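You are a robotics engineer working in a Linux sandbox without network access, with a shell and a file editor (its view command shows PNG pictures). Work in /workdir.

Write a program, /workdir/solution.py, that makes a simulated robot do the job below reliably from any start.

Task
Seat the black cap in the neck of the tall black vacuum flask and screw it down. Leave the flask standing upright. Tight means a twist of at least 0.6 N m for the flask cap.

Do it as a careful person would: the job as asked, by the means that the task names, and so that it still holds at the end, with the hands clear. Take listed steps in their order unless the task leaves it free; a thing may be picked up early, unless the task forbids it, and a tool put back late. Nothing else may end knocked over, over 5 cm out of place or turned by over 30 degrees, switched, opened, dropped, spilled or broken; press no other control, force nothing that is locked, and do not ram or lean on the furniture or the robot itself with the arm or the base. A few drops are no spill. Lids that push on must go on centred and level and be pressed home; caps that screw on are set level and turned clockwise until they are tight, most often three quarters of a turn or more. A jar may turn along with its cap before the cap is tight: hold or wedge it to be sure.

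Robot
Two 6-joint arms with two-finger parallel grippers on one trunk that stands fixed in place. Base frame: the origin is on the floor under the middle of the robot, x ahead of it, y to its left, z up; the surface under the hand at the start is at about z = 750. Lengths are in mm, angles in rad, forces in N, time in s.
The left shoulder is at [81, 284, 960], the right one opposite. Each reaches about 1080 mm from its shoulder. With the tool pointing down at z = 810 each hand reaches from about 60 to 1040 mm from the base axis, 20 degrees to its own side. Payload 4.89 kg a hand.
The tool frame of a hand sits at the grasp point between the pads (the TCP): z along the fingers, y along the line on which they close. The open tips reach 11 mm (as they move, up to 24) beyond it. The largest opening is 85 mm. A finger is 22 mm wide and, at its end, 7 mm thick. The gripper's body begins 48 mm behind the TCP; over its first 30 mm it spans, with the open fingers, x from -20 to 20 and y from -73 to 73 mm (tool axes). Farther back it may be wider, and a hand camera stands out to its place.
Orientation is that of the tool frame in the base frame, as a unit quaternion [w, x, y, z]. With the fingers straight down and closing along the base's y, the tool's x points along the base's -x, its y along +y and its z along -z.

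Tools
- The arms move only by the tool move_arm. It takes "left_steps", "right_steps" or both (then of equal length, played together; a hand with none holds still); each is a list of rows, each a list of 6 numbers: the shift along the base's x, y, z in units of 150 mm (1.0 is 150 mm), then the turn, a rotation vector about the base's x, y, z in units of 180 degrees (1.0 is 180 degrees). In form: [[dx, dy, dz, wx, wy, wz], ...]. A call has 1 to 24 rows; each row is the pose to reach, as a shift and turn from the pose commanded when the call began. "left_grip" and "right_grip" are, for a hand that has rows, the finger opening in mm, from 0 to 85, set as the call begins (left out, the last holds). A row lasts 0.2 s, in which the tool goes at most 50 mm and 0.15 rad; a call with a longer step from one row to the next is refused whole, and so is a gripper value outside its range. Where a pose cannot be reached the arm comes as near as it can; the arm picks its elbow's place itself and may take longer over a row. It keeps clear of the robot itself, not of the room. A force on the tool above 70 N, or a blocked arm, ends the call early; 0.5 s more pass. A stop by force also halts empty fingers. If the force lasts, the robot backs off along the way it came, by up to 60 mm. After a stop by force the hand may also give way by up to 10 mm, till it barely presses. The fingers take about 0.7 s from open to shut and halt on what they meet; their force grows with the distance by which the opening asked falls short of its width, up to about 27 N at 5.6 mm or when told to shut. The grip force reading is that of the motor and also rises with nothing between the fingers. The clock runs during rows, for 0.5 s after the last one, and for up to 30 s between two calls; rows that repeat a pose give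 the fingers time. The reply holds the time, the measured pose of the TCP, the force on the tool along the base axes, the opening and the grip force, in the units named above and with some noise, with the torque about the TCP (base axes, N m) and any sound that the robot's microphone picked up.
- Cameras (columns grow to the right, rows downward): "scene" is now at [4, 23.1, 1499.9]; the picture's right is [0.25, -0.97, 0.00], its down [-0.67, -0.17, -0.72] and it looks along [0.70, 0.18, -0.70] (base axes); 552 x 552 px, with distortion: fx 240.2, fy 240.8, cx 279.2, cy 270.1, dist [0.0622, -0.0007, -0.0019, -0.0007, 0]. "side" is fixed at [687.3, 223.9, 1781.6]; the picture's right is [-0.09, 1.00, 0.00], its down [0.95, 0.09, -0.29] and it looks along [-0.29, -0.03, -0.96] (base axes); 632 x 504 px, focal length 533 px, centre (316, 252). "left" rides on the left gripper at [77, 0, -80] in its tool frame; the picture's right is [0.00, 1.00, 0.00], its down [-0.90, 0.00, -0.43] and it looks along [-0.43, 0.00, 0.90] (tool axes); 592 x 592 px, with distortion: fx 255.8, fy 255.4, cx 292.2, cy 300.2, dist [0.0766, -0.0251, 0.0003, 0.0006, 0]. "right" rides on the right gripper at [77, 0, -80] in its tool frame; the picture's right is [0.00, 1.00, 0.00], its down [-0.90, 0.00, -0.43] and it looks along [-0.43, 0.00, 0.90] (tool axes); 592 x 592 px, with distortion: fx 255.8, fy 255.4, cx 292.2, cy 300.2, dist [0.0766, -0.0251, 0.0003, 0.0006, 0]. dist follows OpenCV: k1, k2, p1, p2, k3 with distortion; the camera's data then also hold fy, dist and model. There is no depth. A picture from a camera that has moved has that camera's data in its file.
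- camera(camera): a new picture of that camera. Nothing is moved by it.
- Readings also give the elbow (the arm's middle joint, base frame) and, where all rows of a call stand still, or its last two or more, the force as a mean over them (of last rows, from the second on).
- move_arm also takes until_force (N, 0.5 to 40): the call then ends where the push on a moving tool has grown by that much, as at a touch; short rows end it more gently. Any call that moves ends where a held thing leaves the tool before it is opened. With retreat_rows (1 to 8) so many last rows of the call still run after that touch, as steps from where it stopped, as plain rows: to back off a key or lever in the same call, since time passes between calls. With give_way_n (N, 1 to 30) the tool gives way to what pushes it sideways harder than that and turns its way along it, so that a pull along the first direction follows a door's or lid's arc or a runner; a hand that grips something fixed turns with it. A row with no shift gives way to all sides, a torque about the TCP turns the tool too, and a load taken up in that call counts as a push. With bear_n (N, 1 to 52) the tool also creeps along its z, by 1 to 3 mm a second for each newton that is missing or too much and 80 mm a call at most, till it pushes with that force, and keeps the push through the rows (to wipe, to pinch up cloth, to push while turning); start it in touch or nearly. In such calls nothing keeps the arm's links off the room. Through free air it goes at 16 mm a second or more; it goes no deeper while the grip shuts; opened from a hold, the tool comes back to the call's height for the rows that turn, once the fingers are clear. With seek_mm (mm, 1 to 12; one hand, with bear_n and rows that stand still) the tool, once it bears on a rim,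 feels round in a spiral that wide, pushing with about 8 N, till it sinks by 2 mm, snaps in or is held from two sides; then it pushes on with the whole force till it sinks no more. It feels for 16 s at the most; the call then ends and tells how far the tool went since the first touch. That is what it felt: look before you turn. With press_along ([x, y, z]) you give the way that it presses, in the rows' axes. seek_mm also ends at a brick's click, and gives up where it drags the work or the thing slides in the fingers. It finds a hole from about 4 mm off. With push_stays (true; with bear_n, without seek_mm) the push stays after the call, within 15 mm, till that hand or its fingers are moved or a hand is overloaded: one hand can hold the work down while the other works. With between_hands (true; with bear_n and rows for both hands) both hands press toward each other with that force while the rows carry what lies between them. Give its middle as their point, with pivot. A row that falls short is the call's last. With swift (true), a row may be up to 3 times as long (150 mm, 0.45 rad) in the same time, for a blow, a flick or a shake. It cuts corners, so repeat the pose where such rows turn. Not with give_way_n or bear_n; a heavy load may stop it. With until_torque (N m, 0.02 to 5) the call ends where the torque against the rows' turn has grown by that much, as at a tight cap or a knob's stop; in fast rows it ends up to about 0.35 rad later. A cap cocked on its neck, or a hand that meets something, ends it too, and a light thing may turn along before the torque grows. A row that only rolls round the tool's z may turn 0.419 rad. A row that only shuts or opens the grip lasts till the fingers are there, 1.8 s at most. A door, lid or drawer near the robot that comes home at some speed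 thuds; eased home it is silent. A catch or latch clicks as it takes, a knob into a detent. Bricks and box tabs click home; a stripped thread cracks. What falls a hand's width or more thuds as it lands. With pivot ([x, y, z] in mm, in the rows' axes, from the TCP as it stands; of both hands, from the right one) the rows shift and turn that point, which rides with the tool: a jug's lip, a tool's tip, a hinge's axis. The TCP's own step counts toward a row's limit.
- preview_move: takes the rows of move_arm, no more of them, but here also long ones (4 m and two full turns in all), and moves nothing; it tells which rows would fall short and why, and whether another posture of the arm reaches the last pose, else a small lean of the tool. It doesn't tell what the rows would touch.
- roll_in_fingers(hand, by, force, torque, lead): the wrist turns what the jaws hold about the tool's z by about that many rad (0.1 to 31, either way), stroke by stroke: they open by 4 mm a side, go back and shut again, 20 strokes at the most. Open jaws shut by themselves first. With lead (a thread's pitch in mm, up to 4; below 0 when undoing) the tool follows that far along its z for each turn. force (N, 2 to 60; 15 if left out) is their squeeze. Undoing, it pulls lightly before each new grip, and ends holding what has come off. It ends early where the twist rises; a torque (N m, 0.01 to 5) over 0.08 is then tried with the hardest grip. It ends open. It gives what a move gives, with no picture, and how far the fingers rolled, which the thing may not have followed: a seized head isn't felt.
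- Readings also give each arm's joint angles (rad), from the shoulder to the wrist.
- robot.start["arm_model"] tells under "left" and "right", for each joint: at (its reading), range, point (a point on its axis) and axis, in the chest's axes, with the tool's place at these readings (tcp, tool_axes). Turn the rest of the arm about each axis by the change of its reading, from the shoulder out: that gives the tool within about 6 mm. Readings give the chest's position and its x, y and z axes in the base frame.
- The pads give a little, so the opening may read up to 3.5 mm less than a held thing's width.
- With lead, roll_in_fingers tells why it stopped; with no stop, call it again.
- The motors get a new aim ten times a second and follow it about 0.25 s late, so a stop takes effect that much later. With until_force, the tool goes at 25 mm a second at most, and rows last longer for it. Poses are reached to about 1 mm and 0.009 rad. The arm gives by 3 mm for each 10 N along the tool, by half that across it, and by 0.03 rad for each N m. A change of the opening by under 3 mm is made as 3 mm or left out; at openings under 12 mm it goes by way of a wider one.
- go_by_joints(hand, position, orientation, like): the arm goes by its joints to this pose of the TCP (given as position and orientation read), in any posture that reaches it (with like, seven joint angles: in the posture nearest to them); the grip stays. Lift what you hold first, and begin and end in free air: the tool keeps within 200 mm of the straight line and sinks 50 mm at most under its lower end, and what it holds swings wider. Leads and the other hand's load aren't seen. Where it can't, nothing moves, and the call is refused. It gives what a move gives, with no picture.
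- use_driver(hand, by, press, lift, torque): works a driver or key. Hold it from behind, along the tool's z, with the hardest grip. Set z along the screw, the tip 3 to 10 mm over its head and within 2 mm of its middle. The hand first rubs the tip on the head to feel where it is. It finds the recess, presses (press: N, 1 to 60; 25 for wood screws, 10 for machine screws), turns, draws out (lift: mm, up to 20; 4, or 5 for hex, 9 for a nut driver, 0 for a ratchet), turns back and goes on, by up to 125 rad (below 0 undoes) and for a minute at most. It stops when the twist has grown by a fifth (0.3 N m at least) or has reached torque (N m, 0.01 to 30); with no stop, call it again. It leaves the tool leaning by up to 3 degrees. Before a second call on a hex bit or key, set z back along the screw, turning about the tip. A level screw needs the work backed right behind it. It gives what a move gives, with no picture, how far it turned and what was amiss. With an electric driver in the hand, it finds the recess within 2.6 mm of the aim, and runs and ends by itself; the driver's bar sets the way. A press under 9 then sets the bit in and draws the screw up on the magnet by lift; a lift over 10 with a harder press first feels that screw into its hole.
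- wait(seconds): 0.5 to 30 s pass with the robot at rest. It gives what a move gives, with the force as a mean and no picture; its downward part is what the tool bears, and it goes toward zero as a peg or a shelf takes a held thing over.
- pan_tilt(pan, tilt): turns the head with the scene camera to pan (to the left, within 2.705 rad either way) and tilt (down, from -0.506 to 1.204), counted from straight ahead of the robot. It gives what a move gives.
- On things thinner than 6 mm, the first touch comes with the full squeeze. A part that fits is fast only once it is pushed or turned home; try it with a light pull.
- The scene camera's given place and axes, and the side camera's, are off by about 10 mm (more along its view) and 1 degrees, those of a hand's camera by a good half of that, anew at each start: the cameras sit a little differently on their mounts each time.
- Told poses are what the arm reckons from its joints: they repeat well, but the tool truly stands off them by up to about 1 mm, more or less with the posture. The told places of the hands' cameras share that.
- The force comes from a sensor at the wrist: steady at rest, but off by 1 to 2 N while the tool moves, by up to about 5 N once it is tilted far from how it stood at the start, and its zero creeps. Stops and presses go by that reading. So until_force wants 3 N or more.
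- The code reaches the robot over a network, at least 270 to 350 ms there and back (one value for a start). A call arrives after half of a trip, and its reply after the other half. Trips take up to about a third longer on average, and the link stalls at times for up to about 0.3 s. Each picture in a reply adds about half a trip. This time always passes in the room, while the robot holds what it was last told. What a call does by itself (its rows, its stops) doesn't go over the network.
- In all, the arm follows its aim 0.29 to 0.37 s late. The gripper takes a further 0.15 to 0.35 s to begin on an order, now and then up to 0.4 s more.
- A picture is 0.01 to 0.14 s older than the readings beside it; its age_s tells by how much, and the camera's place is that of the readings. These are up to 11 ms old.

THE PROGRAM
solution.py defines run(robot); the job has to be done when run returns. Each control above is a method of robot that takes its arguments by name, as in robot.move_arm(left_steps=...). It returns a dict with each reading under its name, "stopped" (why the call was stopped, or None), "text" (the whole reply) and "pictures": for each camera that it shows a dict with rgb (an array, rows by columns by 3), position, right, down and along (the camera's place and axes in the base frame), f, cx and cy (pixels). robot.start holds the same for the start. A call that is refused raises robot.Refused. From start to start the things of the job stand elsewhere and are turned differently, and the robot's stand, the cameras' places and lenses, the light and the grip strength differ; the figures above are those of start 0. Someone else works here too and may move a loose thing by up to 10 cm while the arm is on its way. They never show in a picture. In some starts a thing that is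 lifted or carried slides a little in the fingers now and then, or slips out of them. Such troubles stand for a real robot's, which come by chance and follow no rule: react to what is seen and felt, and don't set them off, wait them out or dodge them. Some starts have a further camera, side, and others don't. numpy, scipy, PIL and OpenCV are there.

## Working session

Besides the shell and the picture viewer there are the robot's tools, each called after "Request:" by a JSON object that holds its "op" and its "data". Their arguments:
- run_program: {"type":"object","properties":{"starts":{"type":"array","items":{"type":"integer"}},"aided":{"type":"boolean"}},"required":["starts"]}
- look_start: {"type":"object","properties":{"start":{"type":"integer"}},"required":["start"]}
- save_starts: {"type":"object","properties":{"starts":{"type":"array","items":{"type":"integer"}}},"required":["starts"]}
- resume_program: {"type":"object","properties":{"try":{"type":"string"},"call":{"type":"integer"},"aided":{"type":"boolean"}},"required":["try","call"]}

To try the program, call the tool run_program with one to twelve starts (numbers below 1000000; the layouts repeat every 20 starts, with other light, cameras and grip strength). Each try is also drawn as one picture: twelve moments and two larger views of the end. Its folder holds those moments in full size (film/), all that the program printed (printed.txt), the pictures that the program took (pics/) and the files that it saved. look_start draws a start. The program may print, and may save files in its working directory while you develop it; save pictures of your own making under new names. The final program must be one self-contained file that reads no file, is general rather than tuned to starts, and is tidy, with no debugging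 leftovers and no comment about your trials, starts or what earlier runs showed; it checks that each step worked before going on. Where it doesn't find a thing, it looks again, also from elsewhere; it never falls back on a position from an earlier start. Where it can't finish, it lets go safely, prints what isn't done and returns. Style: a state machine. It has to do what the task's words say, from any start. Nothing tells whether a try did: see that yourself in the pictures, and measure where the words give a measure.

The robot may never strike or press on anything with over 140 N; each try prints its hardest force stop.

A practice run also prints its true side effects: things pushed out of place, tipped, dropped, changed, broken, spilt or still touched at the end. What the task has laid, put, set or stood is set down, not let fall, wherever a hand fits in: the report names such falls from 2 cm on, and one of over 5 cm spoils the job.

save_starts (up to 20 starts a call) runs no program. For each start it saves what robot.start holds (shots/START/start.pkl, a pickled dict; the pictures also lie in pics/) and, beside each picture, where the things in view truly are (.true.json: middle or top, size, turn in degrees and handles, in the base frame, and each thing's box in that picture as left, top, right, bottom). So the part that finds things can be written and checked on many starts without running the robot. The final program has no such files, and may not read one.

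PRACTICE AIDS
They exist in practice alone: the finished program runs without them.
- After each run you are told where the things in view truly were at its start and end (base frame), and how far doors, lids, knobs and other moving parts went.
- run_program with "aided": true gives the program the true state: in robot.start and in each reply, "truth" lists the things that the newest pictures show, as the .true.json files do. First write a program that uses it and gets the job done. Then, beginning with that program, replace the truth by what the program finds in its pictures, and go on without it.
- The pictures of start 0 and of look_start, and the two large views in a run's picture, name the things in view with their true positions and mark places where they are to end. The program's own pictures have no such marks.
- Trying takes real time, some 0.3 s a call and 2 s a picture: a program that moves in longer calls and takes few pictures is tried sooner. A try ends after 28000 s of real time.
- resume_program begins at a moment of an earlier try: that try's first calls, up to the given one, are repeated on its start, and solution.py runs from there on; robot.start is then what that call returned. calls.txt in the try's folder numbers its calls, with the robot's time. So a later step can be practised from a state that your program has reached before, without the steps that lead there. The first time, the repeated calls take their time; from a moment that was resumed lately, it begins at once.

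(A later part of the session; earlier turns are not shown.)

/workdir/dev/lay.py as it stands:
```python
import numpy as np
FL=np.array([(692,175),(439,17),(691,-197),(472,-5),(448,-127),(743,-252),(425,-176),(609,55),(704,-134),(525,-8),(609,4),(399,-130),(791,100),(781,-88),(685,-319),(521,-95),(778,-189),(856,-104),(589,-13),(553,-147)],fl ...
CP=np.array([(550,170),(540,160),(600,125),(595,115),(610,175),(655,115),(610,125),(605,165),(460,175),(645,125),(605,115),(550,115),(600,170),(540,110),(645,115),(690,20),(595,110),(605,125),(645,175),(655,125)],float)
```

```bash
cd /workdir && cat src/50_job.py; cat dev/harness.py dev/opt.py dev/load.py
```

```text
# ---------------------------------------------------------------- the job

class Job:
    """The state machine: each state does one step, checks it and returns the next state."""

    def __init__(self, robot):
        self.link = Link(robot)
        self.hands = [Hand(self.link, name) for name in ("left", "right")]
        self.fixed_cameras = [name for name in ("scene", "side") if name in robot.start["pictures"]]
        self.room = None
        self.flask = self.cap = None    # the middle of the mouth; of the cap's place on the desk
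        self.false_caps = []
        self.turner = self.holder = self.lean = self.stance = None
        self.cap_offset = None          # from the TCP to the held cap's lower edge
        self.seated = self.holding = self.tight = self.done = False
        self.turned = 0.0

    # ---- shared steps

    def look_around(self):
        views = [View(self.link.picture(name)) for name in self.fixed_cameras]
        views += [hand.look() for hand in self.hands]
        for view, hand in product(views, self.hands):
            view.screen(hand.balls)
        return views

    def travel(self, hand, goal, then=(), room=None):
        """Take a hand to a pose; the other one first leaves the way and the poses that come then."""
        other, model = self.hands[hand is self.hands[0]], hand.model
        room = room or self.room.plus(flask_balls(self.flask))
        stays = other.holds_cap or self.holding
        joints = model.joints(goal)
        path = joints is not None and plan_route(model, room.plus(other.balls) if stays else room,
                                                 hand.joints, joints)
        if not path:
            raise Trouble(f"there is no clear way for the {hand.name} hand")
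        postures = [hand.joints] + path + [model.joints(pose, strict=False) for pose in then]
        sweep = np.vstack([model.balls(q) for q in postures])
        if not stays and gap(other.balls, sweep) < 35:
            parking = plan_parking(other.model, room.plus(hand.balls), other.joints, sweep)
            if not parking:
                raise Trouble(f"the {other.name} hand cannot leave the way")
            other.traverse(parking)
        hand.traverse(path)

    def rise(self, hand):
        """Straight up, till the hand and what it holds are above the flask."""
        p, R = hand.pose
        if p[2] < TRAVEL_Z - 5:
            stopped = hand.move(Pose(at_height(p, TRAVEL_Z), R), rest=2)
            if stopped:
                raise Trouble(f"the {hand.name} hand was stopped: {stopped}")

    def hover_over_cap(self):
        """Take the turner above the cap's place; gives the pose from which it would grasp."""
        yaw, free = plan_grasp(self.turner.model, self.room, self.cap, self.flask, self.lean)
        if free < 5:
            raise Trouble("the cap is out of the hand's reach")
        way_down = [grasp_pose(self.cap, yaw, self.lean, rise) for rise in np.linspace(0, LIFT, 4)]
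        self.travel(self.turner, way_down[-1], way_down)
        return way_down[0]

    def search_mouth(self):
        """Look for the mouth from higher up, in case the flask was moved."""
        lookouts = plan_views(self.turner.model, self.room, self.flask, [(0, (100, 0, 190))])
        for pose in lookouts:
            self.travel(self.turner, pose)
            mouth = find_mouth(self.turner.look(), self.flask, 135)
            if mouth is not None:
                self.flask, self.room = mouth, self.room.widened(mouth)
                return
        raise Trouble("the flask's mouth is not to be seen")

    # ---- states

    def survey(self):
        """Find both parts roughly, looking from new places till the pictures agree."""
        for round_, lookout in enumerate([None] + LOOKOUTS):
            if lookout:
                x, y, yaw = lookout
                self.link.call("pan_tilt", pan=float(np.arctan2(y, x)), tilt=0.85)
                self.travel(self.hands[y < 0], Pose(np.array([x, y, 1230.0]), tool_axes(yaw)), room=OPEN_AIR)
            views, doubt = self.look_around(), 0.04 * round_
            flask = pick_place(search(views, flask_signs, *WORK_AREA), [], doubt)
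            if flask is None:
                continue
            for view in views:
                view.screen(flask_balls(flask) + [0, 0, 0, 25])
            cap = pick_place(search(views, cap_signs, *WORK_AREA), self.false_caps, doubt)
            if cap is not None:
                self.flask, self.cap = at_height(flask, RIM_Z), cap
                self.room = (self.room or Room.around(cap, flask)).widened(cap).widened(flask)
                return self.assign_hands
        raise Trouble("the flask was not found" if flask is None else "the cap was not found")

    def assign_hands(self):
        roles = plan_roles(self.hands, self.room, self.cap, self.flask)
        if roles is None:
            raise Trouble("the hands cannot reach both the cap and the flask")
        self.turner, self.holder, self.lean = roles
        return self.calibrate if self.turner.mount is None else self.inspect

    def calibrate(self):
        """Look at the mouth from all round, to learn how the turner's camera sits."""
        self.search_mouth()
        poses, views, mouths = plan_views(self.turner.model, self.room, self.flask, MOUNT_VIEWS), [], []
        for pose in poses:
            self.travel(self.turner, pose, poses)
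            view = self.turner.look()
            mouth = find_mouth(view, self.flask, 25)
            if mouth is not None:
                views.append(view)
                mouths.append(mouth)
        found = len(views) >= 5 and fit_mount(views, mouths)
        if not found:
            raise Trouble("the pictures of the mouth do not agree")
        self.turner.mount, self.flask = found
        return self.inspect

    def inspect(self):
        """See from above that the cap is still there, and the flask out of the arm's way."""
        self.hover_over_cap()
        views = self.look_around()
        score, flask = search(views, flask_signs, self.flask, 130)[0]
        if score > 0.5 and norm((flask - self.flask)[:2]) > 40:
            return self.survey
        view = self.turner.look()
        view.screen(flask_balls(self.flask))
        score, cap = search([view], cap_signs, self.cap, 150)[0]
        if score < 0.35:
            self.false_caps.append(self.cap)
            raise Trouble("the cap is not where it was seen")
        moved, self.cap = norm(cap - self.cap) > 50, cap
        return self.survey if moved else self.grasp

    def grasp(self):
        """Go down on the cap with a look at each halt, grip it by its skirt and lift it."""
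        turner, goal = self.turner, self.hover_over_cap()
        for rise in (130, 60):
            turner.creep(shifted(goal, rise * UP))
            cap = find_standing_cap(turner.look(), self.cap, 20)
            if cap is None:
                raise Trouble("no upright cap lies under the hand")
            self.cap, goal = cap, Pose(cap + GRIP_HEIGHT * UP, goal.R)
        turner.reach(shifted(goal, 60 * UP), within=0.6)
        turner.creep(goal)
        turner.grip(0)
        if not turner.holds_cap:
            raise Trouble(f"the fingers closed to {turner.width:.0f} mm, not on the cap")
        self.rise(turner)
        return self.aim

    def aim(self):
        """Carry the cap beside the mouth and measure both in one picture."""
        turner = self.turner
        self.stance = plan_stance(turner.model, self.holder.model, self.room, self.flask, self.lean)
        if self.stance is None:
            raise Trouble("the hands find no room at the flask")
        on_neck = neck_pose(self.flask, self.stance.seat_yaw, self.lean, -SEAT_DEPTH)
        self.travel(turner, mouth_view(self.flask, on_neck.R), [on_neck])
        view = turner.look()
        foot, mouth = find_held_cap(view, turner.pose), find_mouth(view, self.flask, 20)
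        if not turner.holds_cap or foot is None:
            raise Trouble("the cap is not held level")
        if mouth is None:
            self.search_mouth()
            return self.aim
        self.cap_offset = on_neck.R @ turner.pose.R.T @ (foot - turner.pose.p)
        moved, self.flask = norm(mouth - self.flask) > 8, mouth
        return self.aim if moved else self.seat

    def seat(self):
        """Lower the cap over the neck; where it lands on the rim, feel which way it has to go."""
        turner = self.turner
        on_rim = Pose(self.flask - self.cap_offset, tool_axes(self.stance.seat_yaw, self.lean))
        turner.reach(shifted(on_rim, 30 * UP), within=1)
        touched = turner.move(shifted(on_rim, 6 * UP), step=4, until_force=4)
        for _ in range(0 if touched else 6):
            turner.reach(shifted(on_rim, 5 * UP))
            force, torque = turner.load()
            turner.move(shifted(on_rim, -(SEAT_DEPTH + 7) * UP), step=2, until_force=4)
            depth = on_rim.p[2] - turner.pose.p[2]
            if turner.holds_cap and abs(depth - SEAT_DEPTH) < 4:
                self.flask = at_height(turner.pose.p + self.cap_offset, RIM_Z)
                self.seated, self.turned = True, 0.0
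                turner.shift(-1.5 * UP)
                return self.hold
            if not turner.holds_cap or abs(depth) > 4:
                break
            turner.shift(-3.5 * UP, step=1.5, rest=2)
            lever = np.cross(UP, turner.load()[1] - torque)
            turner.shift(7 * UP)
            on_rim = shifted(on_rim, 0.8 * unit(lever))
        if not turner.holds_cap:
            raise Trouble("the cap left the hand above the flask")
        self.rise(turner)
        return self.aim

    def hold(self):
        """Take the flask by its shoulder with the other hand and press it onto the desk."""
        holder, heading = self.holder, self.stance.heading
        self.travel(holder, hold_pose(self.flask, heading, STANDBY))
        holder.reach(hold_pose(self.flask, heading, STANDBY), within=0.6)
        self.holding = True
        holder.creep(hold_pose(self.flask, heading))
        holder.move(hold_pose(self.flask, heading, z=HOLD_Z), step=3, until_force=7)
        holder.grip(0)
        if holder.width < 76:
            raise Trouble(f"the holding fingers closed to {holder.width:.0f} mm, not on the flask")
        holder.shift(-8 * UP, step=2)
        return self.screw

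    def screw(self):
        """Turn the cap clockwise stroke by stroke, at the end in small steps, till it is tight."""
        stroke = self.stance.first_yaw - self.stance.last_yaw
        left, small_steps = 0.0, None
        while self.turned < 4 * np.pi:
            if left < 0.05:
                slack, left = self.regrip(), stroke
            if small_steps is None:
                turned, stopped = self.spin(left, step=0.1, until_torque=0.2)
                small_steps = 0 if stopped else None
            else:
                turned, _ = self.spin(0.04, step=0.02)
                twist, small_steps = self.twist() - slack, small_steps + 1
                if twist >= TIGHT or (small_steps >= 48 and twist >= TIGHT_ENOUGH):
                    break
                if small_steps >= 5 and twist < 0.12:
                    small_steps = None
                elif small_steps in (16, 24, 32):
                    self.holder.shift(-2.5 * UP)
            left -= turned
            if not self.turner.holds_cap:
                raise Trouble("the fingers lost the cap")
        else:
            raise Trouble("the cap turns without getting tight")
        if self.turned < np.pi:
            raise Trouble("the cap jammed before it was down")
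        print(f"The cap turned by {np.degrees(self.turned):.0f} degrees and bore {twist:.2f} N m.")
        self.tight = True
        return self.release

    def regrip(self):
        """Take the seated cap anew at the start of a stroke; gives the twist read with no load."""
        turner, stance = self.turner, self.stance
        depth = SEAT_DEPTH + THREAD_LEAD * min(self.turned / (2 * np.pi), 1)
        yaw = wrap(turner.yaw, (stance.first_yaw + stance.last_yaw) / 2)
        poses = [neck_pose(self.flask, way, self.lean, -depth)
                 for way in np.linspace(yaw, stance.first_yaw, 2 + int(abs(stance.first_yaw - yaw) / 0.13))]
        turner.grip(CAP_WIDTH + 14)
        turner.reach(poses[0], step=8, within=2)
        turner.follow(poses[1:])
        turner.reach(poses[-1], within=0.6)
        slack = self.twist()
        turner.grip(0)
        if not turner.holds_cap:
            raise Trouble(f"the fingers closed to {turner.width:.0f} mm, not on the cap")
        turner.shift(-1.5 * UP)
        return slack

    def spin(self, angle, step, **options):
        """Turn the gripped cap clockwise along its thread; gives how far, and the reason of a stop."""
        (p, R), yaw = self.turner.pose, self.turner.yaw
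        count = int(np.ceil(angle / step))
        poses = [Pose(p - THREAD_LEAD * way / (2 * np.pi) * UP, turn(-way * UP) @ R)
                 for way in np.linspace(0, angle, count + 1)[1:]]
        stopped = self.turner.follow(poses, **options)
        turned = wrap(yaw - self.turner.yaw, angle / 2)
        self.turned += turned
        return turned, stopped

    def twist(self):
        return np.mean([self.turner.load()[1][2] for _ in range(4)])

    def release(self):
        """Let go with both hands; the turner keeps the flask down while the holder comes free."""
        turner, holder = self.turner, self.holder
        if self.holding:
            turner.shift(-6 * UP, step=2)
            holder.grip(OPEN)
            for _ in range(12):
                holder.shift(4 * UP, rest=2)
                if holder.pose.p[2] > HOLD_ENTRY_Z - 6 and holder.load()[0][2] > -6:
                    break
            else:
                raise Trouble("the holding hand does not come free")
            holder.reach(Pose(at_height(holder.pose.p, HOLD_ENTRY_Z), holder.pose.R), step=4, within=1)
            holder.creep(hold_pose(self.flask, self.stance.heading, STANDBY))
            self.holding = False
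            turner.shift(6 * UP, step=2)
        turner.grip(OPEN)
        turner.creep(shifted(turner.pose, 55 * UP))
        return self.check

    def check(self):
        """See that the flask stands as before, with the cap on its neck."""
        turner = self.turner
        turner.reach(shifted(turner.pose, 45 * UP), within=3)
        foot = self.flask - (SEAT_DEPTH + THREAD_LEAD) * UP
        self.done = self.tight and find_standing_cap(turner.look(), foot, 15) is not None
        return None

    def recover(self):
        """After a trouble, empty the hands safely and lift them, to begin again."""
        if self.seated:
            return self.release
        self.link.call("wait", seconds=2)
        for hand in self.hands:
            if hand.holds_cap:
                self.rise(hand)
                hand.move(shifted(self.hover_over_cap(), -8 * UP), step=20, until_force=5)
            hand.grip(OPEN)
            self.rise(hand)
        return self.survey


def run(robot):
    job = Job(robot)
    state, visits = job.survey, Counter()
    while state and visits[state] < MAX_VISITS:
        visits[state] += 1
        try:
            state = state()
        except Trouble as trouble:
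            print(f"{state.__name__}: {trouble}")
            state = job.recover
    print("Done: the cap is screwed tight." if job.done else "Not done")


# ======== development harness
import pickle,sys,time
np.set_printoptions(precision=2,suppress=True,linewidth=220)
_run=run; TRUTH={}; LOG=[None]; JOB=[None]; STATE=['']; NPIC=[0]; SAVE=set()
def log(*a): print(*a,file=LOG[0],flush=True)
def note(r):
    for t in r.get('truth',[]): TRUTH[t['name']]=t
def tstr():
    return ' '.join(f"{k[:2] if k[0]=='v' else 'cap'} {TRUTH[k]['centre']} y{TRUTH[k]['yaw']} t{TRUTH[k]['tilt']}" for k in('vacuum flask','flask cap') if k in TRUTH)
def _call(self,control,_o=Link.call,**a):
    st=_o(self,control,**a); r=self.reading; note(r)
    hs=[h for h in('left','right') if h+'_steps' in a] or ([JOB[0].turner.name] if JOB[0].turner else [])
    log(f"  {r['time_s']:6.1f} {control[:4]}",*[f"{h[0]} n{len(a.get(h+'_steps',[]))} {r[h+'_position']} w{r[h+'_grip_width']} g{r[h+'_grip_force']} F{r[h+'_contact_force']} T{r[h+'_wrist_torque']}" for h in hs],'STOP '+st[:60] if st else '')
    return st
Link.call=_call
def _picture(self,name):
    r=self.robot.camera(camera=name); note(r); j=JOB[0]
    if j and STATE[0] in SAVE:
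        h={h.name:h for h in j.hands}.get(name)
        pickle.dump({'pic':r['pictures'][name],'truth':dict(TRUTH),'tcp':h and tuple(h.pose),'width':h and h.width,'mount':h and h.mount,'camera_at':h and h.camera_at,'balls':np.vstack([x.balls for x in j.hands])},open(f'{NPIC[0]:02d}_{STATE[0]}_{name}.pkl','wb'))
    log('  pic',NPIC[0],name,tstr()); NPIC[0]+=1
    return r['pictures'][name]
Link.picture=_picture
def _init(self,robot,_o=Job.__init__): note(robot.start); _o(self,robot); JOB[0]=self
Job.__init__=_init
SEQ=[]
def traced(f):
    def g(self):
        STATE[0]=f.__name__; SEQ.append(f.__name__[:4]); t=time.process_time(); log('STATE',f.__name__,tstr())
        try: return f(self)
        except Trouble as e: log('TROUBLE',e); raise
        finally: log(f'  cpu {time.process_time()-t:.1f} flask',self.flask,'cap',self.cap,'off',self.cap_offset,'lean',self.lean,self.turner and self.turner.name,self.stance and np.degrees(self.stance),'turned',np.degrees(self.turned).round())
    g.__name__=f.__name__; return g
for n in 'survey assign_hands calibrate inspect grasp aim seat hold screw release check recover upend retake give_up examine'.split():
    if hasattr(Job,n): setattr(Job,n,traced(getattr(Job,n)))
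def run(robot):
    LOG[0]=open('log.txt','w'); _run(robot)
    print(' '.join(SEQ),JOB[0].link.reading['time_s'],tstr())
SAVE.update(['aim','grasp','check','inspect'])
import glob,pickle,time,sys
for f in sorted(glob.glob('/workdir/src/[0-4]*.py')): exec(compile(open(f).read(),f,'exec'))
np.set_printoptions(precision=2,suppress=True,linewidth=220)
def L(f): return pickle.load(open(f,'rb'))
def draw(view,rgb,pts,centre,half=110,s=3,cols=((255,255,0),(255,0,0),(0,255,0),(0,255,255))):
    c=np.round(view.project(np.array(centre,float))).astype(int)
    im=cv2.copyMakeBorder((255*(rgb/255)**0.55).astype(np.uint8),600,600,600,600,0)
    im=im[600+c[1]-half:600+c[1]+half,600+c[0]-half:600+c[0]+half]
    im=np.ascontiguousarray(cv2.resize(im,None,fx=s,fy=s,interpolation=cv2.INTER_CUBIC))
    for P,col in zip(pts,cols):
        for u in (view.project(P)-c+half+0.5)*s-0.5: cv2.circle(im,tuple(int(v) for v in np.round(u)),1,col,-1)
    return im
def mosaic(n,ims,w):
    ims=list(ims)+[ims[0]*0]*(-len(ims)%w)
    cv2.imwrite(n,np.vstack([np.hstack(ims[i:i+w]) for i in range(0,len(ims),w)])[...,::-1])
def V(d,mount=None):
    P=Pose(*d['tcp']); return View(dict(d['pic'],position=P.p+P.R@[77,0,-80]),mount)
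```

Request:
{"op": "run_program", "data": {"starts": [100,101,102,103], "aided": true}}

```text
start 100: the program ran to its end; ended at 251 s after 134 calls; force stops 0; side effects: none; picture: runs/018_start100/film.png
truly, at the start (base frame, mm): vacuum flask middle [692.0, 175.0, 897.0], turned 32.0 degrees; large notepad middle [450.0, 790.0, 1236.0], turned 174.0 degrees
truly, at the end (base frame, mm): vacuum flask middle [693.0, 175.0, 897.0], turned 29.0 degrees; flask cap middle [693.0, 175.0, 1046.0], turned -142.0 degrees
The cap turned by 351 degrees and bore 0.92 N m.
Not done
surv assi cali insp gras aim seat hold scre rele chec 250.2 va [693.0, 175.0, 897.0] y29.0 t0 cap [693.0, 175.0, 1046.0] y-142.0 t0

start 101: the program ran to its end; ended at 114 s after 54 calls; force stops 0; side effects: none; picture: runs/018_start101/film.png
truly, at the start (base frame, mm): vacuum flask middle [439.0, 17.0, 897.0], turned -32.0 degrees
truly, at the end (base frame, mm): vacuum flask middle [440.0, 17.0, 897.0], turned -32.0 degrees; flask cap middle [440.0, 17.0, 1050.0], turned -172.0 degrees
hold: the right hand was stopped: stopped in row 19 (right hand): the arm was blocked (upper arm on something outside); the commanded pose is now the measured one
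Not done
surv assi cali insp gras aim seat hold reco rele chec 113.4 va [440.0, 17.0, 897.0] y-32.0 t0 cap [440.0, 17.0, 1050.0] y-172.0 t0

start 102: the program ran to its end; ended at 251 s after 133 calls; force stops 0; side effects: none; picture: runs/018_start102/film.png
truly, at the start (base frame, mm): vacuum flask middle [691.0, -197.0, 897.0], turned -116.0 degrees
truly, at the end (base frame, mm): vacuum flask middle [691.0, -197.0, 897.0], turned -117.0 degrees; flask cap middle [691.0, -197.0, 1046.0], turned -167.0 degrees; wide lead plug middle [550.0, -419.0, 754.0], turned 90.0 degrees; narrow lead plug middle [815.0, -379.0, 754.0], turned 90.0 degrees
The cap turned by 350 degrees and bore 0.87 N m.
Done: the cap is screwed tight.
surv assi cali insp gras aim seat hold scre rele chec 250.7 va [691.0, -197.0, 897.0] y-117.0 t0 cap [691.0, -197.0, 1046.0] y-167.0 t0

start 103: the program ran to its end; ended at 252 s after 138 calls; force stops 0; side effects: none; picture: runs/018_start103/film.png
truly, at the start (base frame, mm): vacuum flask middle [472.0, -5.0, 897.0], turned 69.0 degrees
truly, at the end (base frame, mm): vacuum flask middle [472.0, -4.0, 897.0], turned 69.0 degrees; flask cap middle [472.0, -4.0, 1046.0], turned -163.0 degrees
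The cap turned by 352 degrees and bore 1.07 N m.
Done: the cap is screwed tight.
surv assi cali insp gras aim seat hold scre rele chec 251.3 va [472.0, -4.0, 897.0] y69.0 t0 cap [472.0, -4.0, 1046.0] y-163.0 t0
```

```bash
cd /workdir && cut -c1-230 runs/018_start101/log.txt | tail -42; echo; cut -c1-230 runs/018_start100/log.txt | sed -n '/STATE seat/,$p'
```

```text
  pic 17 left va [439.0, 17.0, 897.0] y-32.0 t0 cap [550.0, 170.0, 773.0] y90.0 t0
  pic 18 right va [439.0, 17.0, 897.0] y-32.0 t0 cap [550.0, 170.0, 773.0] y90.0 t0
  pic 19 left va [439.0, 17.0, 897.0] y-32.0 t0 cap [550.0, 170.0, 773.0] y90.0 t0
  cpu 0.7 flask [ 439.19   17.3  1045.  ] cap [554. 172. 750.] off None lean 0.0 left None turned 0.0
STATE grasp va [439.0, 17.0, 897.0] y-32.0 t0 cap [550.0, 170.0, 773.0] y90.0 t0
    48.5 move l n3 [554.5, 171.6, 1120.8] w85.0 g0.0 F[0.5, 0.4, 0.2] T[-0.07, 0.08, 0.02] 
    58.4 move l n12 [553.9, 172.0, 906.7] w85.0 g0.1 F[0.3, 0.6, 0.6] T[-0.09, 0.05, 0.02] 
  pic 20 left va [439.0, 17.0, 897.0] y-32.0 t0 cap [550.0, 170.0, 773.0] y90.0 t0
    63.1 move l n5 [549.5, 170.3, 835.9] w85.0 g0.0 F[0.0, 0.4, 0.5] T[-0.06, 0.0, 0.01] 
  pic 21 left va [439.0, 17.0, 897.0] y-32.0 t0 cap [550.0, 170.0, 773.0] y90.0 t0
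    65.4 move l n3 [550.5, 170.5, 835.7] w85.0 g0.0 F[0.7, 0.0, 0.2] T[-0.01, 0.1, 0.02] 
    69.0 move l n4 [550.4, 170.3, 776.5] w85.0 g0.0 F[0.2, 0.3, 0.6] T[-0.05, 0.01, 0.02] 
    71.5 move l n1 [550.4, 170.3, 776.7] w61.2 g43.6 F[0.4, 0.5, 3.2] T[-0.06, 0.09, 0.03] 
    74.8 move l n11 [550.6, 170.0, 1120.6] w61.2 g44.0 F[0.2, 0.4, -0.8] T[-0.08, 0.03, 0.01] 
  cpu 0.6 flask [ 439.19   17.3  1045.  ] cap [550.45 170.23 750.  ] off None lean 0.0 left None turned 0.0
STATE aim va [439.0, 17.0, 897.0] y-32.0 t0 cap [550.0, 170.0, 1117.0] y90.0 t0
    79.3 move l n16 [441.6, 67.6, 1120.0] w61.2 g43.5 F[1.6, 0.8, -0.6] T[-0.11, 0.24, 0.02] 
  pic 22 left va [439.0, 17.0, 897.0] y-32.0 t0 cap [441.0, 67.0, 1116.0] y-170.0 t0
  cpu 0.6 flask [ 439.19   17.21 1045.  ] cap [550.45 170.23 750.  ] off [ -0.25  -0.46 -25.35] lean 0.0 left [  15.67   87.29   87.29 -152.71] turned 0.0
STATE seat va [439.0, 17.0, 897.0] y-32.0 t0 cap [441.0, 67.0, 1116.0] y-170.0 t0
    82.1 move l n4 [439.0, 17.1, 1100.1] w61.2 g43.4 F[0.0, 0.3, -0.2] T[-0.05, 0.02, 0.02] 
    84.6 move l n7 [439.9, 18.2, 1076.1] w61.2 g44.4 F[0.3, 0.5, 0.6] T[-0.08, 0.05, 0.02] 
    86.2 move l n3 [439.1, 17.2, 1076.2] w61.2 g43.6 F[0.9, 0.2, 0.0] T[-0.03, 0.14, 0.01] 
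    87.9 move l n3 [439.7, 18.4, 1074.6] w61.2 g43.6 F[0.6, 0.1, 0.3] T[-0.02, 0.09, 0.0] 
    89.5 move l n3 [439.9, 17.2, 1075.5] w61.2 g43.5 F[0.3, 0.9, 0.0] T[-0.14, 0.06, 0.01] 
    91.0 wait l n0 [439.9, 17.3, 1075.5] w61.2 g43.7 F[0.3, 0.8, 0.0] T[-0.12, 0.06, 0.01] 
    94.4 move l n16 [439.5, 17.3, 1054.1] w61.2 g43.4 F[0.5, 1.1, 1.0] T[-0.08, 0.16, 0.02] STOP stopped in row 13 (left hand): the force on the tool changed
    95.8 move l n2 [439.6, 17.4, 1054.1] w61.2 g43.2 F[0.9, 0.9, 3.6] T[-0.04, 0.17, 0.03] 
  cpu 0.0 flask [ 439.25   16.84 1045.  ] cap [550.45 170.23 750.  ] off [ -0.25  -0.46 -25.35] lean 0.0 left [  15.67   87.29   87.29 -152.71] turned 0.0
STATE hold va [440.0, 17.0, 897.0] y-32.0 t0 cap [439.0, 17.0, 1050.0] y-170.0 t0
   106.2 move r n24 [251.9, -153.6, 1567.6] w85.0 g0.0 F[-1.9, 0.4, -0.8] T[0.07, -0.01, -0.14] STOP stopped in row 19 (right hand): the arm was blocked (upper a
TROUBLE the right hand was stopped: stopped in row 19 (right hand): the arm was blocked (upper arm on something outside); the commanded pose is now the measured one
  cpu 4.9 flask [ 439.25   16.84 1045.  ] cap [550.45 170.23 750.  ] off [ -0.25  -0.46 -25.35] lean 0.0 left [  15.67   87.29   87.29 -152.71] turned 0.0
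STATE recover va [439.0, 17.0, 897.0] y-32.0 t0 cap [439.0, 16.0, 1050.0] y-170.0 t0
  cpu 0.0 flask [ 439.25   16.84 1045.  ] cap [550.45 170.23 750.  ] off [ -0.25  -0.46 -25.35] lean 0.0 left [  15.67   87.29   87.29 -152.71] turned 0.0
STATE release va [439.0, 17.0, 897.0] y-32.0 t0 cap [439.0, 16.0, 1050.0] y-170.0 t0
   108.1 move l n1 [439.2, 16.7, 1055.1] w84.6 g0.1 F[0.3, 0.3, 0.2] T[-0.06, 0.05, 0.01] 
   111.5 move l n4 [438.4, 16.6, 1109.7] w84.6 g0.0 F[0.5, -0.1, -0.1] T[0.01, 0.07, 0.0] 
  cpu 0.0 flask [ 439.25   16.84 1045.  ] cap [550.45 170.23 750.  ] off [ -0.25  -0.46 -25.35] lean 0.0 left [  15.67   87.29   87.29 -152.71] turned 0.0
STATE check va [440.0, 17.0, 897.0] y-32.0 t0 cap [440.0, 17.0, 1050.0] y-172.0 t0
   113.4 move l n4 [438.2, 16.7, 1155.0] w84.6 g0.0 F[0.4, -0.1, -1.0] T[0.0, 0.06, 0.01] 
  cpu 0.0 flask [ 439.25   16.84 1045.  ] cap [550.45 170.23 750.  ] off [ -0.25  -0.46 -25.35] lean 0.0 left [  15.67   87.29   87.29 -152.71] turned 0.0

STATE seat va [692.0, 175.0, 897.0] y32.0 t0 cap [675.0, 222.0, 1107.0] y-148.0 t1
    79.0 move l n4 [691.8, 175.7, 1108.6] w61.6 g35.5 F[0.1, -0.5, -0.7] T[0.05, 0.06, -0.01] 
    81.5 move l n7 [691.7, 175.9, 1085.5] w61.6 g36.0 F[-0.5, -0.3, -0.2] T[0.05, -0.05, 0.0] 
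    83.0 move l n3 [691.7, 175.8, 1083.3] w61.6 g35.9 F[0.5, 0.0, -0.4] T[-0.01, 0.11, 0.02] 
    84.6 move l n3 [691.8, 174.8, 1084.1] w61.6 g35.9 F[0.0, -0.6, -0.2] T[0.08, 0.02, 0.01] 
    86.1 move l n3 [691.6, 175.7, 1083.8] w61.6 g36.7 F[0.0, -0.2, -0.7] T[0.02, 0.0, -0.01] 
    87.5 wait l n0 [691.6, 175.7, 1083.8] w61.6 g36.1 F[0.1, 0.0, -0.4] T[-0.02, 0.02, -0.01] 
    91.0 move l n16 [692.4, 175.5, 1062.7] w61.6 g35.7 F[0.5, -1.3, 0.0] T[0.16, 0.14, 0.0] STOP stopped in row 13 (left hand): the force on the tool changed
    92.3 move l n2 [692.1, 176.4, 1062.8] w61.6 g35.3 F[0.6, -1.4, 2.1] T[0.04, 0.17, 0.01] 
  cpu 0.0 flask [ 692.6   174.94 1045.  ] cap [550.07 170.   750.  ] off [  0.2   -0.56 -33.87] lean 0.0 left [  34.4  110.2  110.2 -129.8] turned 0.0
STATE hold va [692.0, 175.0, 898.0] y32.0 t0 cap [692.0, 176.0, 1050.0] y-148.0 t0
    97.8 move r n22 [593.7, 106.8, 1016.5] w85.2 g0.0 F[1.3, 7.6, -2.4] T[0.23, -0.36, -0.86] 
    99.4 move r n3 [593.7, 106.9, 1015.4] w85.2 g0.0 F[1.3, 7.8, -2.3] T[0.21, -0.36, -0.87] 
   100.9 move r n3 [593.6, 107.8, 1016.4] w85.2 g0.1 F[1.2, 7.4, -2.7] T[0.23, -0.42, -0.85] 
   102.5 move r n3 [593.8, 106.8, 1015.5] w85.2 g0.1 F[1.2, 7.8, -2.4] T[0.23, -0.39, -0.88] 
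   108.4 move r n8 [692.2, 174.8, 1016.5] w85.2 g0.1 F[0.9, 7.2, -2.3] T[0.22, -0.39, -0.83] 
   110.6 move r n6 [692.6, 174.9, 1003.6] w85.2 g0.0 F[1.3, 7.7, -1.9] T[0.18, -0.34, -0.89] 
   112.9 move r n1 [692.3, 175.1, 1003.5] w83.6 g35.2 F[-1.6, 7.9, -2.0] T[0.18, -0.33, -0.89] 
   114.9 move r n5 [692.1, 174.5, 1003.3] w83.6 g35.0 F[-1.3, 6.1, 13.1] T[0.22, -0.27, -0.89] 
  cpu 0.2 flask [ 692.6   174.94 1045.  ] cap [550.07 170.   750.  ] off [  0.2   -0.56 -33.87] lean 0.0 left [  34.4  110.2  110.2 -129.8] turned 0.0
STATE screw va [692.0, 175.0, 897.0] y32.0 t0 cap [692.0, 176.0, 1050.0] y-148.0 t0
   116.4 move l n1 [691.8, 175.8, 1061.9] w76.0 g0.0 F[-0.5, -0.7, -0.1] T[0.11, -0.05, -0.01] 
   118.1 move l n4 [692.6, 175.3, 1053.3] w76.0 g0.0 F[0.1, -0.4, 0.6] T[0.05, 0.05, -0.01] 
   119.4 move l n2 [692.6, 175.4, 1053.3] w76.0 g0.0 F[0.0, -0.5, 0.4] T[0.06, 0.04, -0.01] 
   121.0 move l n3 [692.1, 174.0, 1053.5] w76.0 g0.0 F[-0.4, 0.0, 0.5] T[-0.02, -0.03, -0.01] 
   122.6 move l n3 [692.9, 175.1, 1053.9] w76.0 g0.0 F[0.2, -0.1, 0.4] T[0.0, 0.04, -0.02] 
   123.9 wait l n0 [692.9, 175.1, 1053.8] w76.0 g0.1 F[0.2, -0.2, 0.4] T[0.02, 0.05, -0.02] 
   125.4 wait l n0 [692.9, 175.1, 1053.8] w76.0 g0.1 F[0.2, -0.2, 0.1] T[0.02, 0.04, -0.01] 
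   126.7 wait l n0 [692.9, 175.1, 1053.8] w76.0 g0.0 F[0.3, -0.3, 0.3] T[0.03, 0.05, -0.02] 
   128.2 wait l n0 [692.9, 175.1, 1053.8] w76.0 g0.0 F[0.0, -0.3, 0.5] T[0.03, 0.02, -0.02] 
   130.5 move l n1 [693.2, 175.1, 1054.2] w61.2 g35.4 F[-2.5, -1.9, 3.1] T[0.03, 0.0, -0.01] 
   131.8 move l n2 [692.9, 174.7, 1054.2] w61.2 g35.3 F[-0.4, -0.8, 4.8] T[0.0, 0.05, -0.01] 
   137.6 move l n24 [692.4, 175.4, 1052.5] w61.2 g35.6 F[-3.0, -0.4, 4.5] T[0.04, 0.03, 0.05] 
   142.3 move l n19 [693.3, 175.7, 1051.6] w61.2 g35.6 F[1.1, -0.1, 4.6] T[0.02, 0.16, 0.05] 
   143.9 move l n1 [692.6, 175.5, 1049.7] w76.0 g0.0 F[0.4, -0.5, 0.4] T[0.06, 0.08, -0.01] 
   145.4 move l n3 [693.2, 174.4, 1050.3] w76.0 g0.0 F[0.0, -0.4, 0.6] T[0.04, 0.04, -0.01] 
   151.2 move l n24 [692.6, 174.9, 1051.2] w76.0 g0.1 F[0.3, 0.1, 0.9] T[-0.03, 0.08, -0.03] 
   154.1 move l n10 [692.4, 175.3, 1051.2] w76.0 g0.1 F[0.0, 0.0, 0.6] T[-0.02, 0.05, -0.02] 
   155.7 move l n3 [692.7, 174.8, 1050.4] w76.0 g0.1 F[0.6, -0.4, 0.3] T[0.06, 0.11, -0.01] 
   157.1 wait l n0 [692.7, 174.8, 1050.3] w76.0 g0.1 F[0.7, -0.4, 0.5] T[0.07, 0.12, 0.0] 
   158.4 wait l n0 [692.7, 174.8, 1050.3] w76.0 g0.1 F[0.0, -0.7, 0.6] T[0.09, 0.02, -0.01] 
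   159.8 wait l n0 [692.7, 174.8, 1050.3] w76.0 g0.0 F[0.3, -0.7, 0.5] T[0.11, 0.05, -0.01] 
   161.2 wait l n0 [692.7, 174.8, 1050.3] w76.0 g0.1 F[0.4, -0.4, 0.6] T[0.07, 0.08, -0.01] 
   163.6 move l n1 [692.8, 174.6, 1051.2] w62.0 g35.7 F[0.4, 0.0, 2.7] T[0.2, -0.21, -0.04] 
   164.9 move l n2 [692.8, 174.7, 1051.2] w62.0 g35.7 F[0.9, -0.2, 4.4] T[0.2, -0.16, -0.01] 
   169.6 move l n24 [692.1, 175.3, 1049.9] w62.0 g35.0 F[0.4, 1.0, 0.9] T[0.01, 0.01, -0.28] STOP stopped in row 18 (left hand): the torque grew by the amount
   171.1 move l n3 [692.5, 175.4, 1049.9] w62.0 g35.3 F[-0.4, -0.8, 0.1] T[0.07, -0.01, 0.31] 
   172.5 wait l n0 [692.5, 175.4, 1049.9] w62.0 g35.0 F[0.4, -0.8, 0.2] T[0.09, 0.06, 0.3] 
   173.8 wait l n0 [692.5, 175.4, 1049.9] w62.0 g35.1 F[0.2, -0.6, 0.3] T[0.08, 0.07, 0.26] 
   175.2 wait l n0 [692.5, 175.4, 1049.9] w62.0 g35.5 F[0.2, -0.2, 0.5] T[0.06, 0.07, 0.22] 
   176.5 wait l n0 [692.4, 175.4, 1049.9] w62.0 g35.6 F[-0.3, -1.0, 0.3] T[0.09, -0.03, 0.19] 
   178.1 move l n3 [692.5, 175.4, 1049.8] w62.0 g35.2 F[0.1, -0.4, 0.0] T[-0.01, 0.05, 0.4] 
   179.5 wait l n0 [692.5, 175.4, 1049.8] w62.0 g35.0 F[-0.2, -0.3, 0.4] T[0.01, 0.03, 0.28] 
   180.8 wait l n0 [692.5, 175.4, 1049.8] w62.0 g35.4 F[-0.4, -0.5, -0.1] T[0.03, 0.0, 0.22] 
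   182.2 wait l n0 [692.4, 175.4, 1049.8] w62.0 g35.7 F[-0.4, -0.5, 0.5] T[0.04, 0.04, 0.22] 
   183.6 wait l n0 [692.4, 175.4, 1049.8] w62.0 g35.9 F[-0.6, -0.5, 0.3] T[0.03, 0.07, 0.2] 
   185.1 move l n3 [692.5, 175.4, 1049.8] w62.0 g35.5 F[0.3, -0.6, 0.3] T[0.02, 0.07, 0.49] 
   186.5 wait l n0 [692.4, 175.4, 1049.8] w62.0 g35.5 F[-0.4, -0.4, 0.4] T[0.02, 0.03, 0.33] 
   187.9 wait l n0 [692.4, 175.4, 1049.8] w62.0 g35.6 F[-0.3, -0.5, 0.6] T[0.1, 0.08, 0.24] 
   189.2 wait l n0 [692.4, 175.5, 1049.8] w62.0 g36.0 F[0.1, 0.3, 0.2] T[-0.06, 0.03, 0.51] 
   190.6 wait l n0 [692.4, 175.4, 1049.8] w62.0 g35.6 F[-0.3, 0.0, 0.4] T[0.07, 0.05, 0.22] 
   192.2 move l n3 [692.5, 175.3, 1049.8] w62.0 g35.6 F[-0.3, -0.9, 0.7] T[0.07, 0.03, 0.54] 
   193.5 wait l n0 [692.4, 175.4, 1049.8] w62.0 g35.6 F[-0.2, -0.8, 0.7] T[0.08, 0.06, 0.39] 
   194.9 wait l n0 [692.4, 175.4, 1049.8] w62.0 g35.2 F[-0.4, -0.7, 0.8] T[0.06, 0.05, 0.31] 
   196.2 wait l n0 [692.4, 175.4, 1049.8] w62.0 g36.0 F[-0.4, -0.4, 0.7] T[0.12, 0.08, 0.5] 
   197.6 wait l n0 [692.4, 175.4, 1049.8] w62.0 g35.1 F[-0.7, 0.4, 0.5] T[0.05, -0.01, 0.42] 
   199.2 move l n3 [692.5, 175.3, 1049.8] w62.0 g35.3 F[0.7, -0.3, 0.0] T[-0.01, 0.12, 0.64] 
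   200.5 wait l n0 [692.4, 175.4, 1049.8] w62.0 g35.4 F[0.2, -0.3, 0.2] T[0.01, 0.11, 0.5] 
   201.9 wait l n0 [692.4, 175.4, 1049.8] w62.0 g35.8 F[0.1, -0.1, -0.1] T[-0.01, 0.07, 0.66] 
   203.3 wait l n0 [692.4, 175.4, 1049.8] w62.0 g35.8 F[0.4, -0.4, -0.5] T[0.02, 0.14, 0.55] 
   204.7 wait l n0 [692.4, 175.4, 1049.8] w62.0 g36.0 F[0.1, -0.7, 0.0] T[0.06, 0.1, 0.48] 
   206.2 move l n3 [692.5, 175.3, 1049.7] w62.0 g35.6 F[-0.3, -0.8, 0.4] T[0.08, 0.04, 0.72] 
   207.6 wait l n0 [692.5, 175.3, 1049.8] w62.0 g35.2 F[-0.4, -0.7, 0.4] T[0.07, 0.03, 0.69] 
   209.0 wait l n0 [692.4, 175.4, 1049.8] w62.0 g35.5 F[0.0, -0.5, -0.2] T[0.07, 0.09, 0.75] 
   210.3 wait l n0 [692.4, 175.4, 1049.7] w62.0 g35.2 F[-0.3, -0.6, 0.6] T[0.1, 0.06, 0.74] 
   211.7 wait l n0 [692.4, 175.4, 1049.8] w62.0 g35.8 F[-0.2, -1.0, 0.5] T[0.11, 0.03, 0.7] 
   213.2 move l n3 [692.5, 175.3, 1049.7] w62.0 g35.3 F[0.5, -0.3, 0.1] T[0.02, 0.11, 0.83] 
   214.6 wait l n0 [692.4, 175.3, 1049.7] w62.0 g35.2 F[0.4, -0.9, 0.0] T[0.03, 0.13, 0.77] 
   216.0 wait l n0 [692.4, 175.3, 1049.7] w62.0 g35.7 F[0.1, -0.4, 0.4] T[0.01, 0.1, 0.62] 
   217.4 wait l n0 [692.4, 175.4, 1049.7] w62.0 g35.6 F[0.3, -0.4, 0.2] T[0.02, 0.11, 0.74] 
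   218.8 wait l n0 [692.4, 175.4, 1049.7] w62.0 g35.1 F[0.2, -0.4, 0.0] T[0.03, 0.09, 0.7] 
   220.4 move l n3 [692.4, 175.3, 1049.7] w62.0 g35.3 F[-0.4, -0.5, 0.0] T[0.0, 0.0, 0.94] 
   221.8 wait l n0 [692.4, 175.3, 1049.7] w62.0 g35.8 F[-0.8, -0.5, -0.1] T[-0.02, -0.09, 0.91] 
   223.1 wait l n0 [692.4, 175.3, 1049.7] w62.0 g35.0 F[-0.1, -0.1, -0.2] T[-0.06, 0.02, 0.95] 
   224.5 wait l n0 [692.4, 175.3, 1049.7] w62.0 g35.5 F[-0.1, -0.5, -0.3] T[-0.01, 0.03, 0.89] 
   225.9 wait l n0 [692.4, 175.3, 1049.7] w62.0 g35.6 F[-0.2, -0.1, -0.3] T[-0.02, 0.01, 0.9] 
  cpu 0.2 flask [ 692.6   174.94 1045.  ] cap [550.07 170.   750.  ] off [  0.2   -0.56 -33.87] lean 0.0 left [  34.4  110.2  110.2 -129.8] turned 351.0
STATE release va [693.0, 175.0, 897.0] y31.0 t0 cap [693.0, 175.0, 1046.0] y-141.0 t0
   227.7 move l n4 [692.4, 175.3, 1049.7] w62.0 g35.4 F[-0.9, -0.3, 12.4] T[0.11, 0.27, 0.7] 
   229.4 move r n1 [692.9, 174.6, 1002.8] w85.2 g0.0 F[1.0, 7.3, -2.3] T[0.23, -0.38, -0.87] 
   230.9 move r n3 [693.2, 174.7, 1006.9] w85.2 g0.2 F[1.1, 7.6, -2.7] T[0.27, -0.43, -0.89] 
   232.5 move r n3 [692.2, 174.6, 1010.6] w85.2 g0.1 F[0.6, 7.9, -2.6] T[0.25, -0.42, -0.96] 
   233.8 wait l n0 [692.4, 175.3, 1049.7] w62.0 g35.1 F[-0.6, 0.6, 12.2] T[-0.01, 0.19, 0.08] 
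   235.6 move r n4 [692.8, 174.4, 1016.4] w85.2 g0.0 F[0.9, 7.6, -2.7] T[0.26, -0.41, -0.91] 
   241.6 move r n7 [593.6, 107.4, 1016.3] w85.2 g0.0 F[1.4, 8.1, -2.1] T[0.21, -0.35, -0.9] 
   243.3 move l n4 [692.5, 175.3, 1049.8] w62.0 g35.7 F[0.2, 0.3, 0.2] T[-0.04, 0.0, -0.02] 
   245.0 move l n1 [692.5, 175.3, 1049.7] w85.2 g0.0 F[0.4, -0.3, -0.3] T[0.02, 0.1, -0.02] 
   248.4 move l n4 [692.3, 175.1, 1104.3] w85.2 g0.1 F[0.1, -0.4, 0.5] T[0.05, 0.05, -0.01] 
  cpu 0.0 flask [ 692.6   174.94 1045.  ] cap [550.07 170.   750.  ] off [  0.2   -0.56 -33.87] lean 0.0 left [  34.4  110.2  110.2 -129.8] turned 351.0
STATE check va [693.0, 175.0, 897.0] y29.0 t0 cap [693.0, 175.0, 1046.0] y-142.0 t0
   250.2 move l n4 [692.7, 174.9, 1150.1] w85.2 g0.1 F[0.4, -0.6, 0.9] T[0.09, 0.09, -0.01] 
  pic 23 left va [693.0, 175.0, 897.0] y29.0 t0 cap [693.0, 175.0, 1046.0] y-142.0 t0
  cpu 0.1 flask [ 692.6   174.94 1045.  ] cap [550.07 170.   750.  ] off [  0.2   -0.56 -33.87] lean 0.0 left [  34.4  110.2  110.2 -129.8] turned 351.0
```

View /workdir/runs/018_start101/film.png

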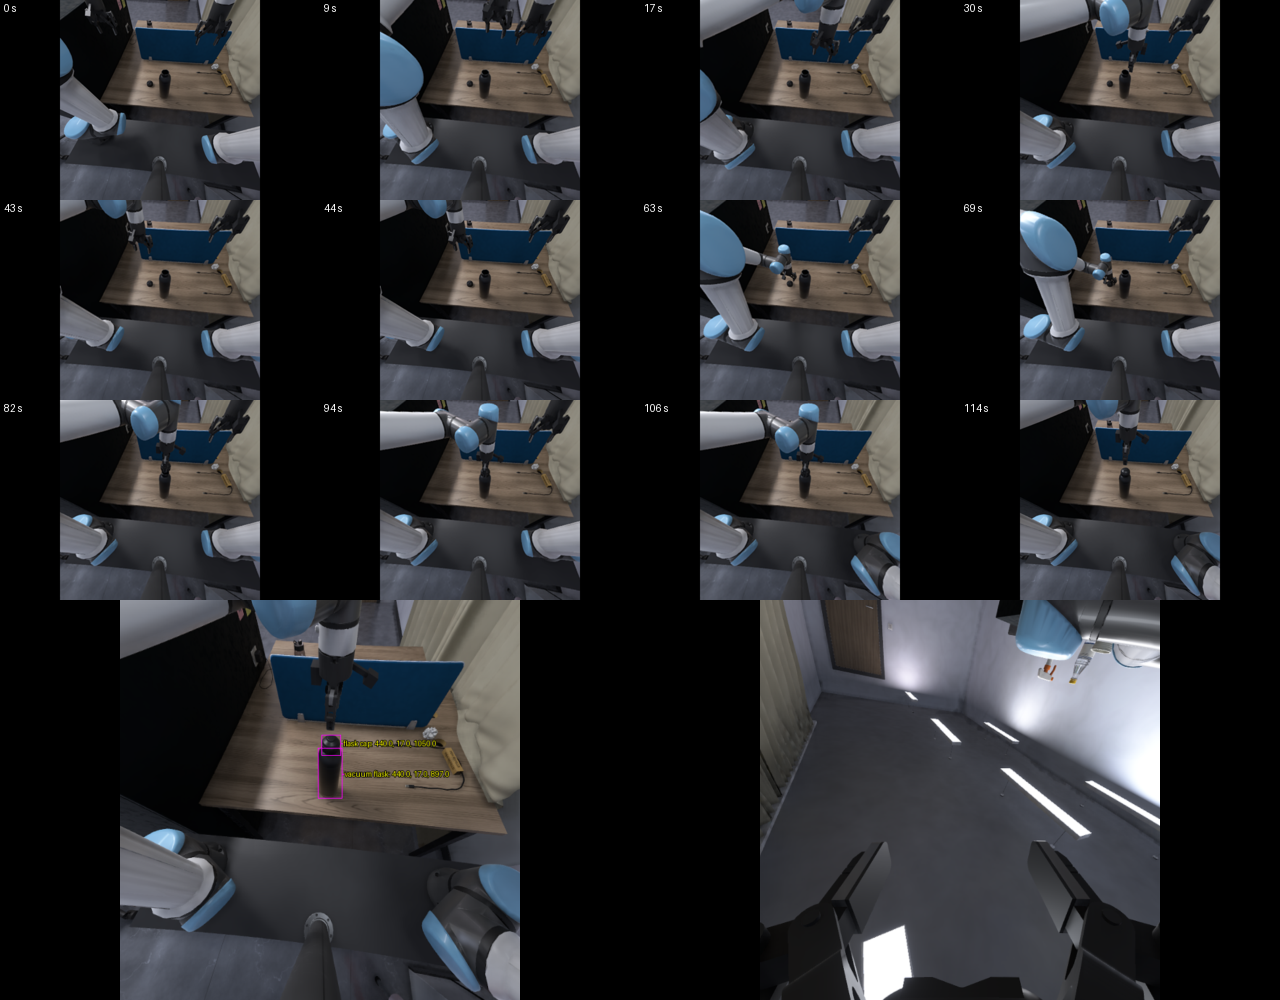

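```bash
cd /workdir && ls runs/018_start101/ runs/018_start101/film | head -60; tail -12 runs/018_start101/calls.txt | cut -c1-300; cat dev/tplan.py; cat dev/am.py | cut -c1-200
```

```text
runs/018_start101/:
15_inspect_scene.pkl
16_inspect_side.pkl
17_inspect_left.pkl
18_inspect_right.pkl
19_inspect_left.pkl
20_grasp_left.pkl
21_grasp_left.pkl
22_aim_left.pkl
calls.txt
film
film.png
log.txt
pics
printed.txt
solution.py

runs/018_start101/film:
00_0s.png
01_9s.png
02_17s.png
03_30s.png
04_43s.png
05_44s.png
06_63s.png
07_69s.png
08_82s.png
09_94s.png
10_106s.png
11_114s.png
43 82.1 s move_arm
44 84.6 s move_arm
45 86.2 s move_arm
46 87.9 s move_arm
47 89.5 s move_arm
48 91.0 s wait
49 94.4 s move_arm
50 95.8 s move_arm
51 106.2 s move_arm
52 108.1 s move_arm
53 111.5 s move_arm
54 113.4 s move_arm
import sys,pickle,time
sys.path.insert(0,'/workdir/dev')
from lay import *
exec(''.join(open(f'/workdir/src/{n}.py').read() for n in ('00_head','10_arm','20_plan')))
np.set_printoptions(precision=2,suppress=True,linewidth=200)
class H: pass
def trial(s,cap,fl,verbose=True):
    d=pickle.load(open(f'/workdir/shots/{s}/start.pkl','rb'))
    hands=[]
    for n in('left','right'):
        h=H();h.name=n;h.model=ArmModel(n,d['arm_model'][n],np.array(d['chest position']));h.q=np.delete(d[n+'_joint angles'],2);hands.append(h)
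    t=time.time()
    room=Room.around(CP[s],FL[s]).widened(cap).widened(fl)
    job=plan_roles(hands,room,cap,fl)
    if not job: print(s,cap,fl,'NO JOB');return
    T,Hd=job.turner,job.holder
    yaw,free=plan_grasp(T.model,room,cap,fl,job.lean)
    st=plan_stance(T.model,Hd.model,room,fl,job.lean)
    views=plan_views(T.model,room,fl)
    notes=[]
    rm=room.plus(flask_balls(fl))
    def travel(h,o,pose,then=(),fixed=False):
        goal=h.model.joints(pose)
        if goal is None: notes.append('UNREACH');return
        if fixed: path=plan_route(h.model,rm.plus(o.model.balls(o.q)),h.q,goal)
        else:
            path=plan_route(h.model,rm,h.q,goal)
            if path:
                sweep=np.vstack([h.model.balls(q) for q in [h.q]+path+[h.model.joints(p,False) for p in then]])
                if gap(o.model.balls(o.q),sweep)<35:
                    pk=plan_parking(o.model,rm.plus(h.model.balls(h.q)),o.q,sweep)
                    if pk is None: notes.append('NOPARK')
                    else: o.q=pk[-1];notes.append('park%s'%o.model.pose(o.q).p.round())
        if path is None: notes.append('NOROUTE')
        elif len(path)!=len(joint_path(h.model,[h.q,goal])): notes.append(f'via{len(path)}')
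        h.q=goal
    for v in views: travel(T,Hd,v,views)
    travel(T,Hd,grasp_pose(cap,yaw,job.lean,LIFT),[grasp_pose(cap,yaw,job.lean,r) for r in (0,100,200,300)])
    v=mouth_view(fl,tool_axes(st.seat_yaw,job.lean))
    travel(T,Hd,v,[neck_pose(fl,st.seat_yaw,job.lean,-20)])
    T.q=T.model.joints(neck_pose(fl,st.seat_yaw,job.lean,-17))
    notes.append('|')
    travel(Hd,T,hold_pose(fl,st.heading,STANDBY),fixed=True)
    print(s,cap.round(),fl.round(),T.name,'lean %.0f'%np.degrees(job.lean),'grasp %.0f free %.0f'%(np.degrees(yaw),free),'stance',np.degrees(st).round(),'views',len(views),*notes,'%.1fs'%(time.time()-t))
if __name__=='__main__':
  if len(sys.argv)==1:
    for s in range(20): trial(s,CP[s],FL[s])
  else:
    rng=np.random.default_rng(int(sys.argv[1]))
    for s in list(range(20))*3:
        a=rng.uniform(0,7);dv=100*np.array([np.cos(a),np.sin(a)])
        c,f=(CP[s]+dv,FL[s]) if rng.random()<0.4 else (CP[s],FL[s]+dv)
        if norm(c-f)>85: trial(s,c,f)

AM={'left': {'at': [-0.15272, -0.22916, 0.0, 1.41511, 1.1856, 1.57062, -0.14992], 'range': [[-2.96706, 2.96706], [-1.65806, 1.95477], [0.0, 0.0], [0.03491, 2.86234], [-1.15192, 4.76475], [-2.96706, 2.
```

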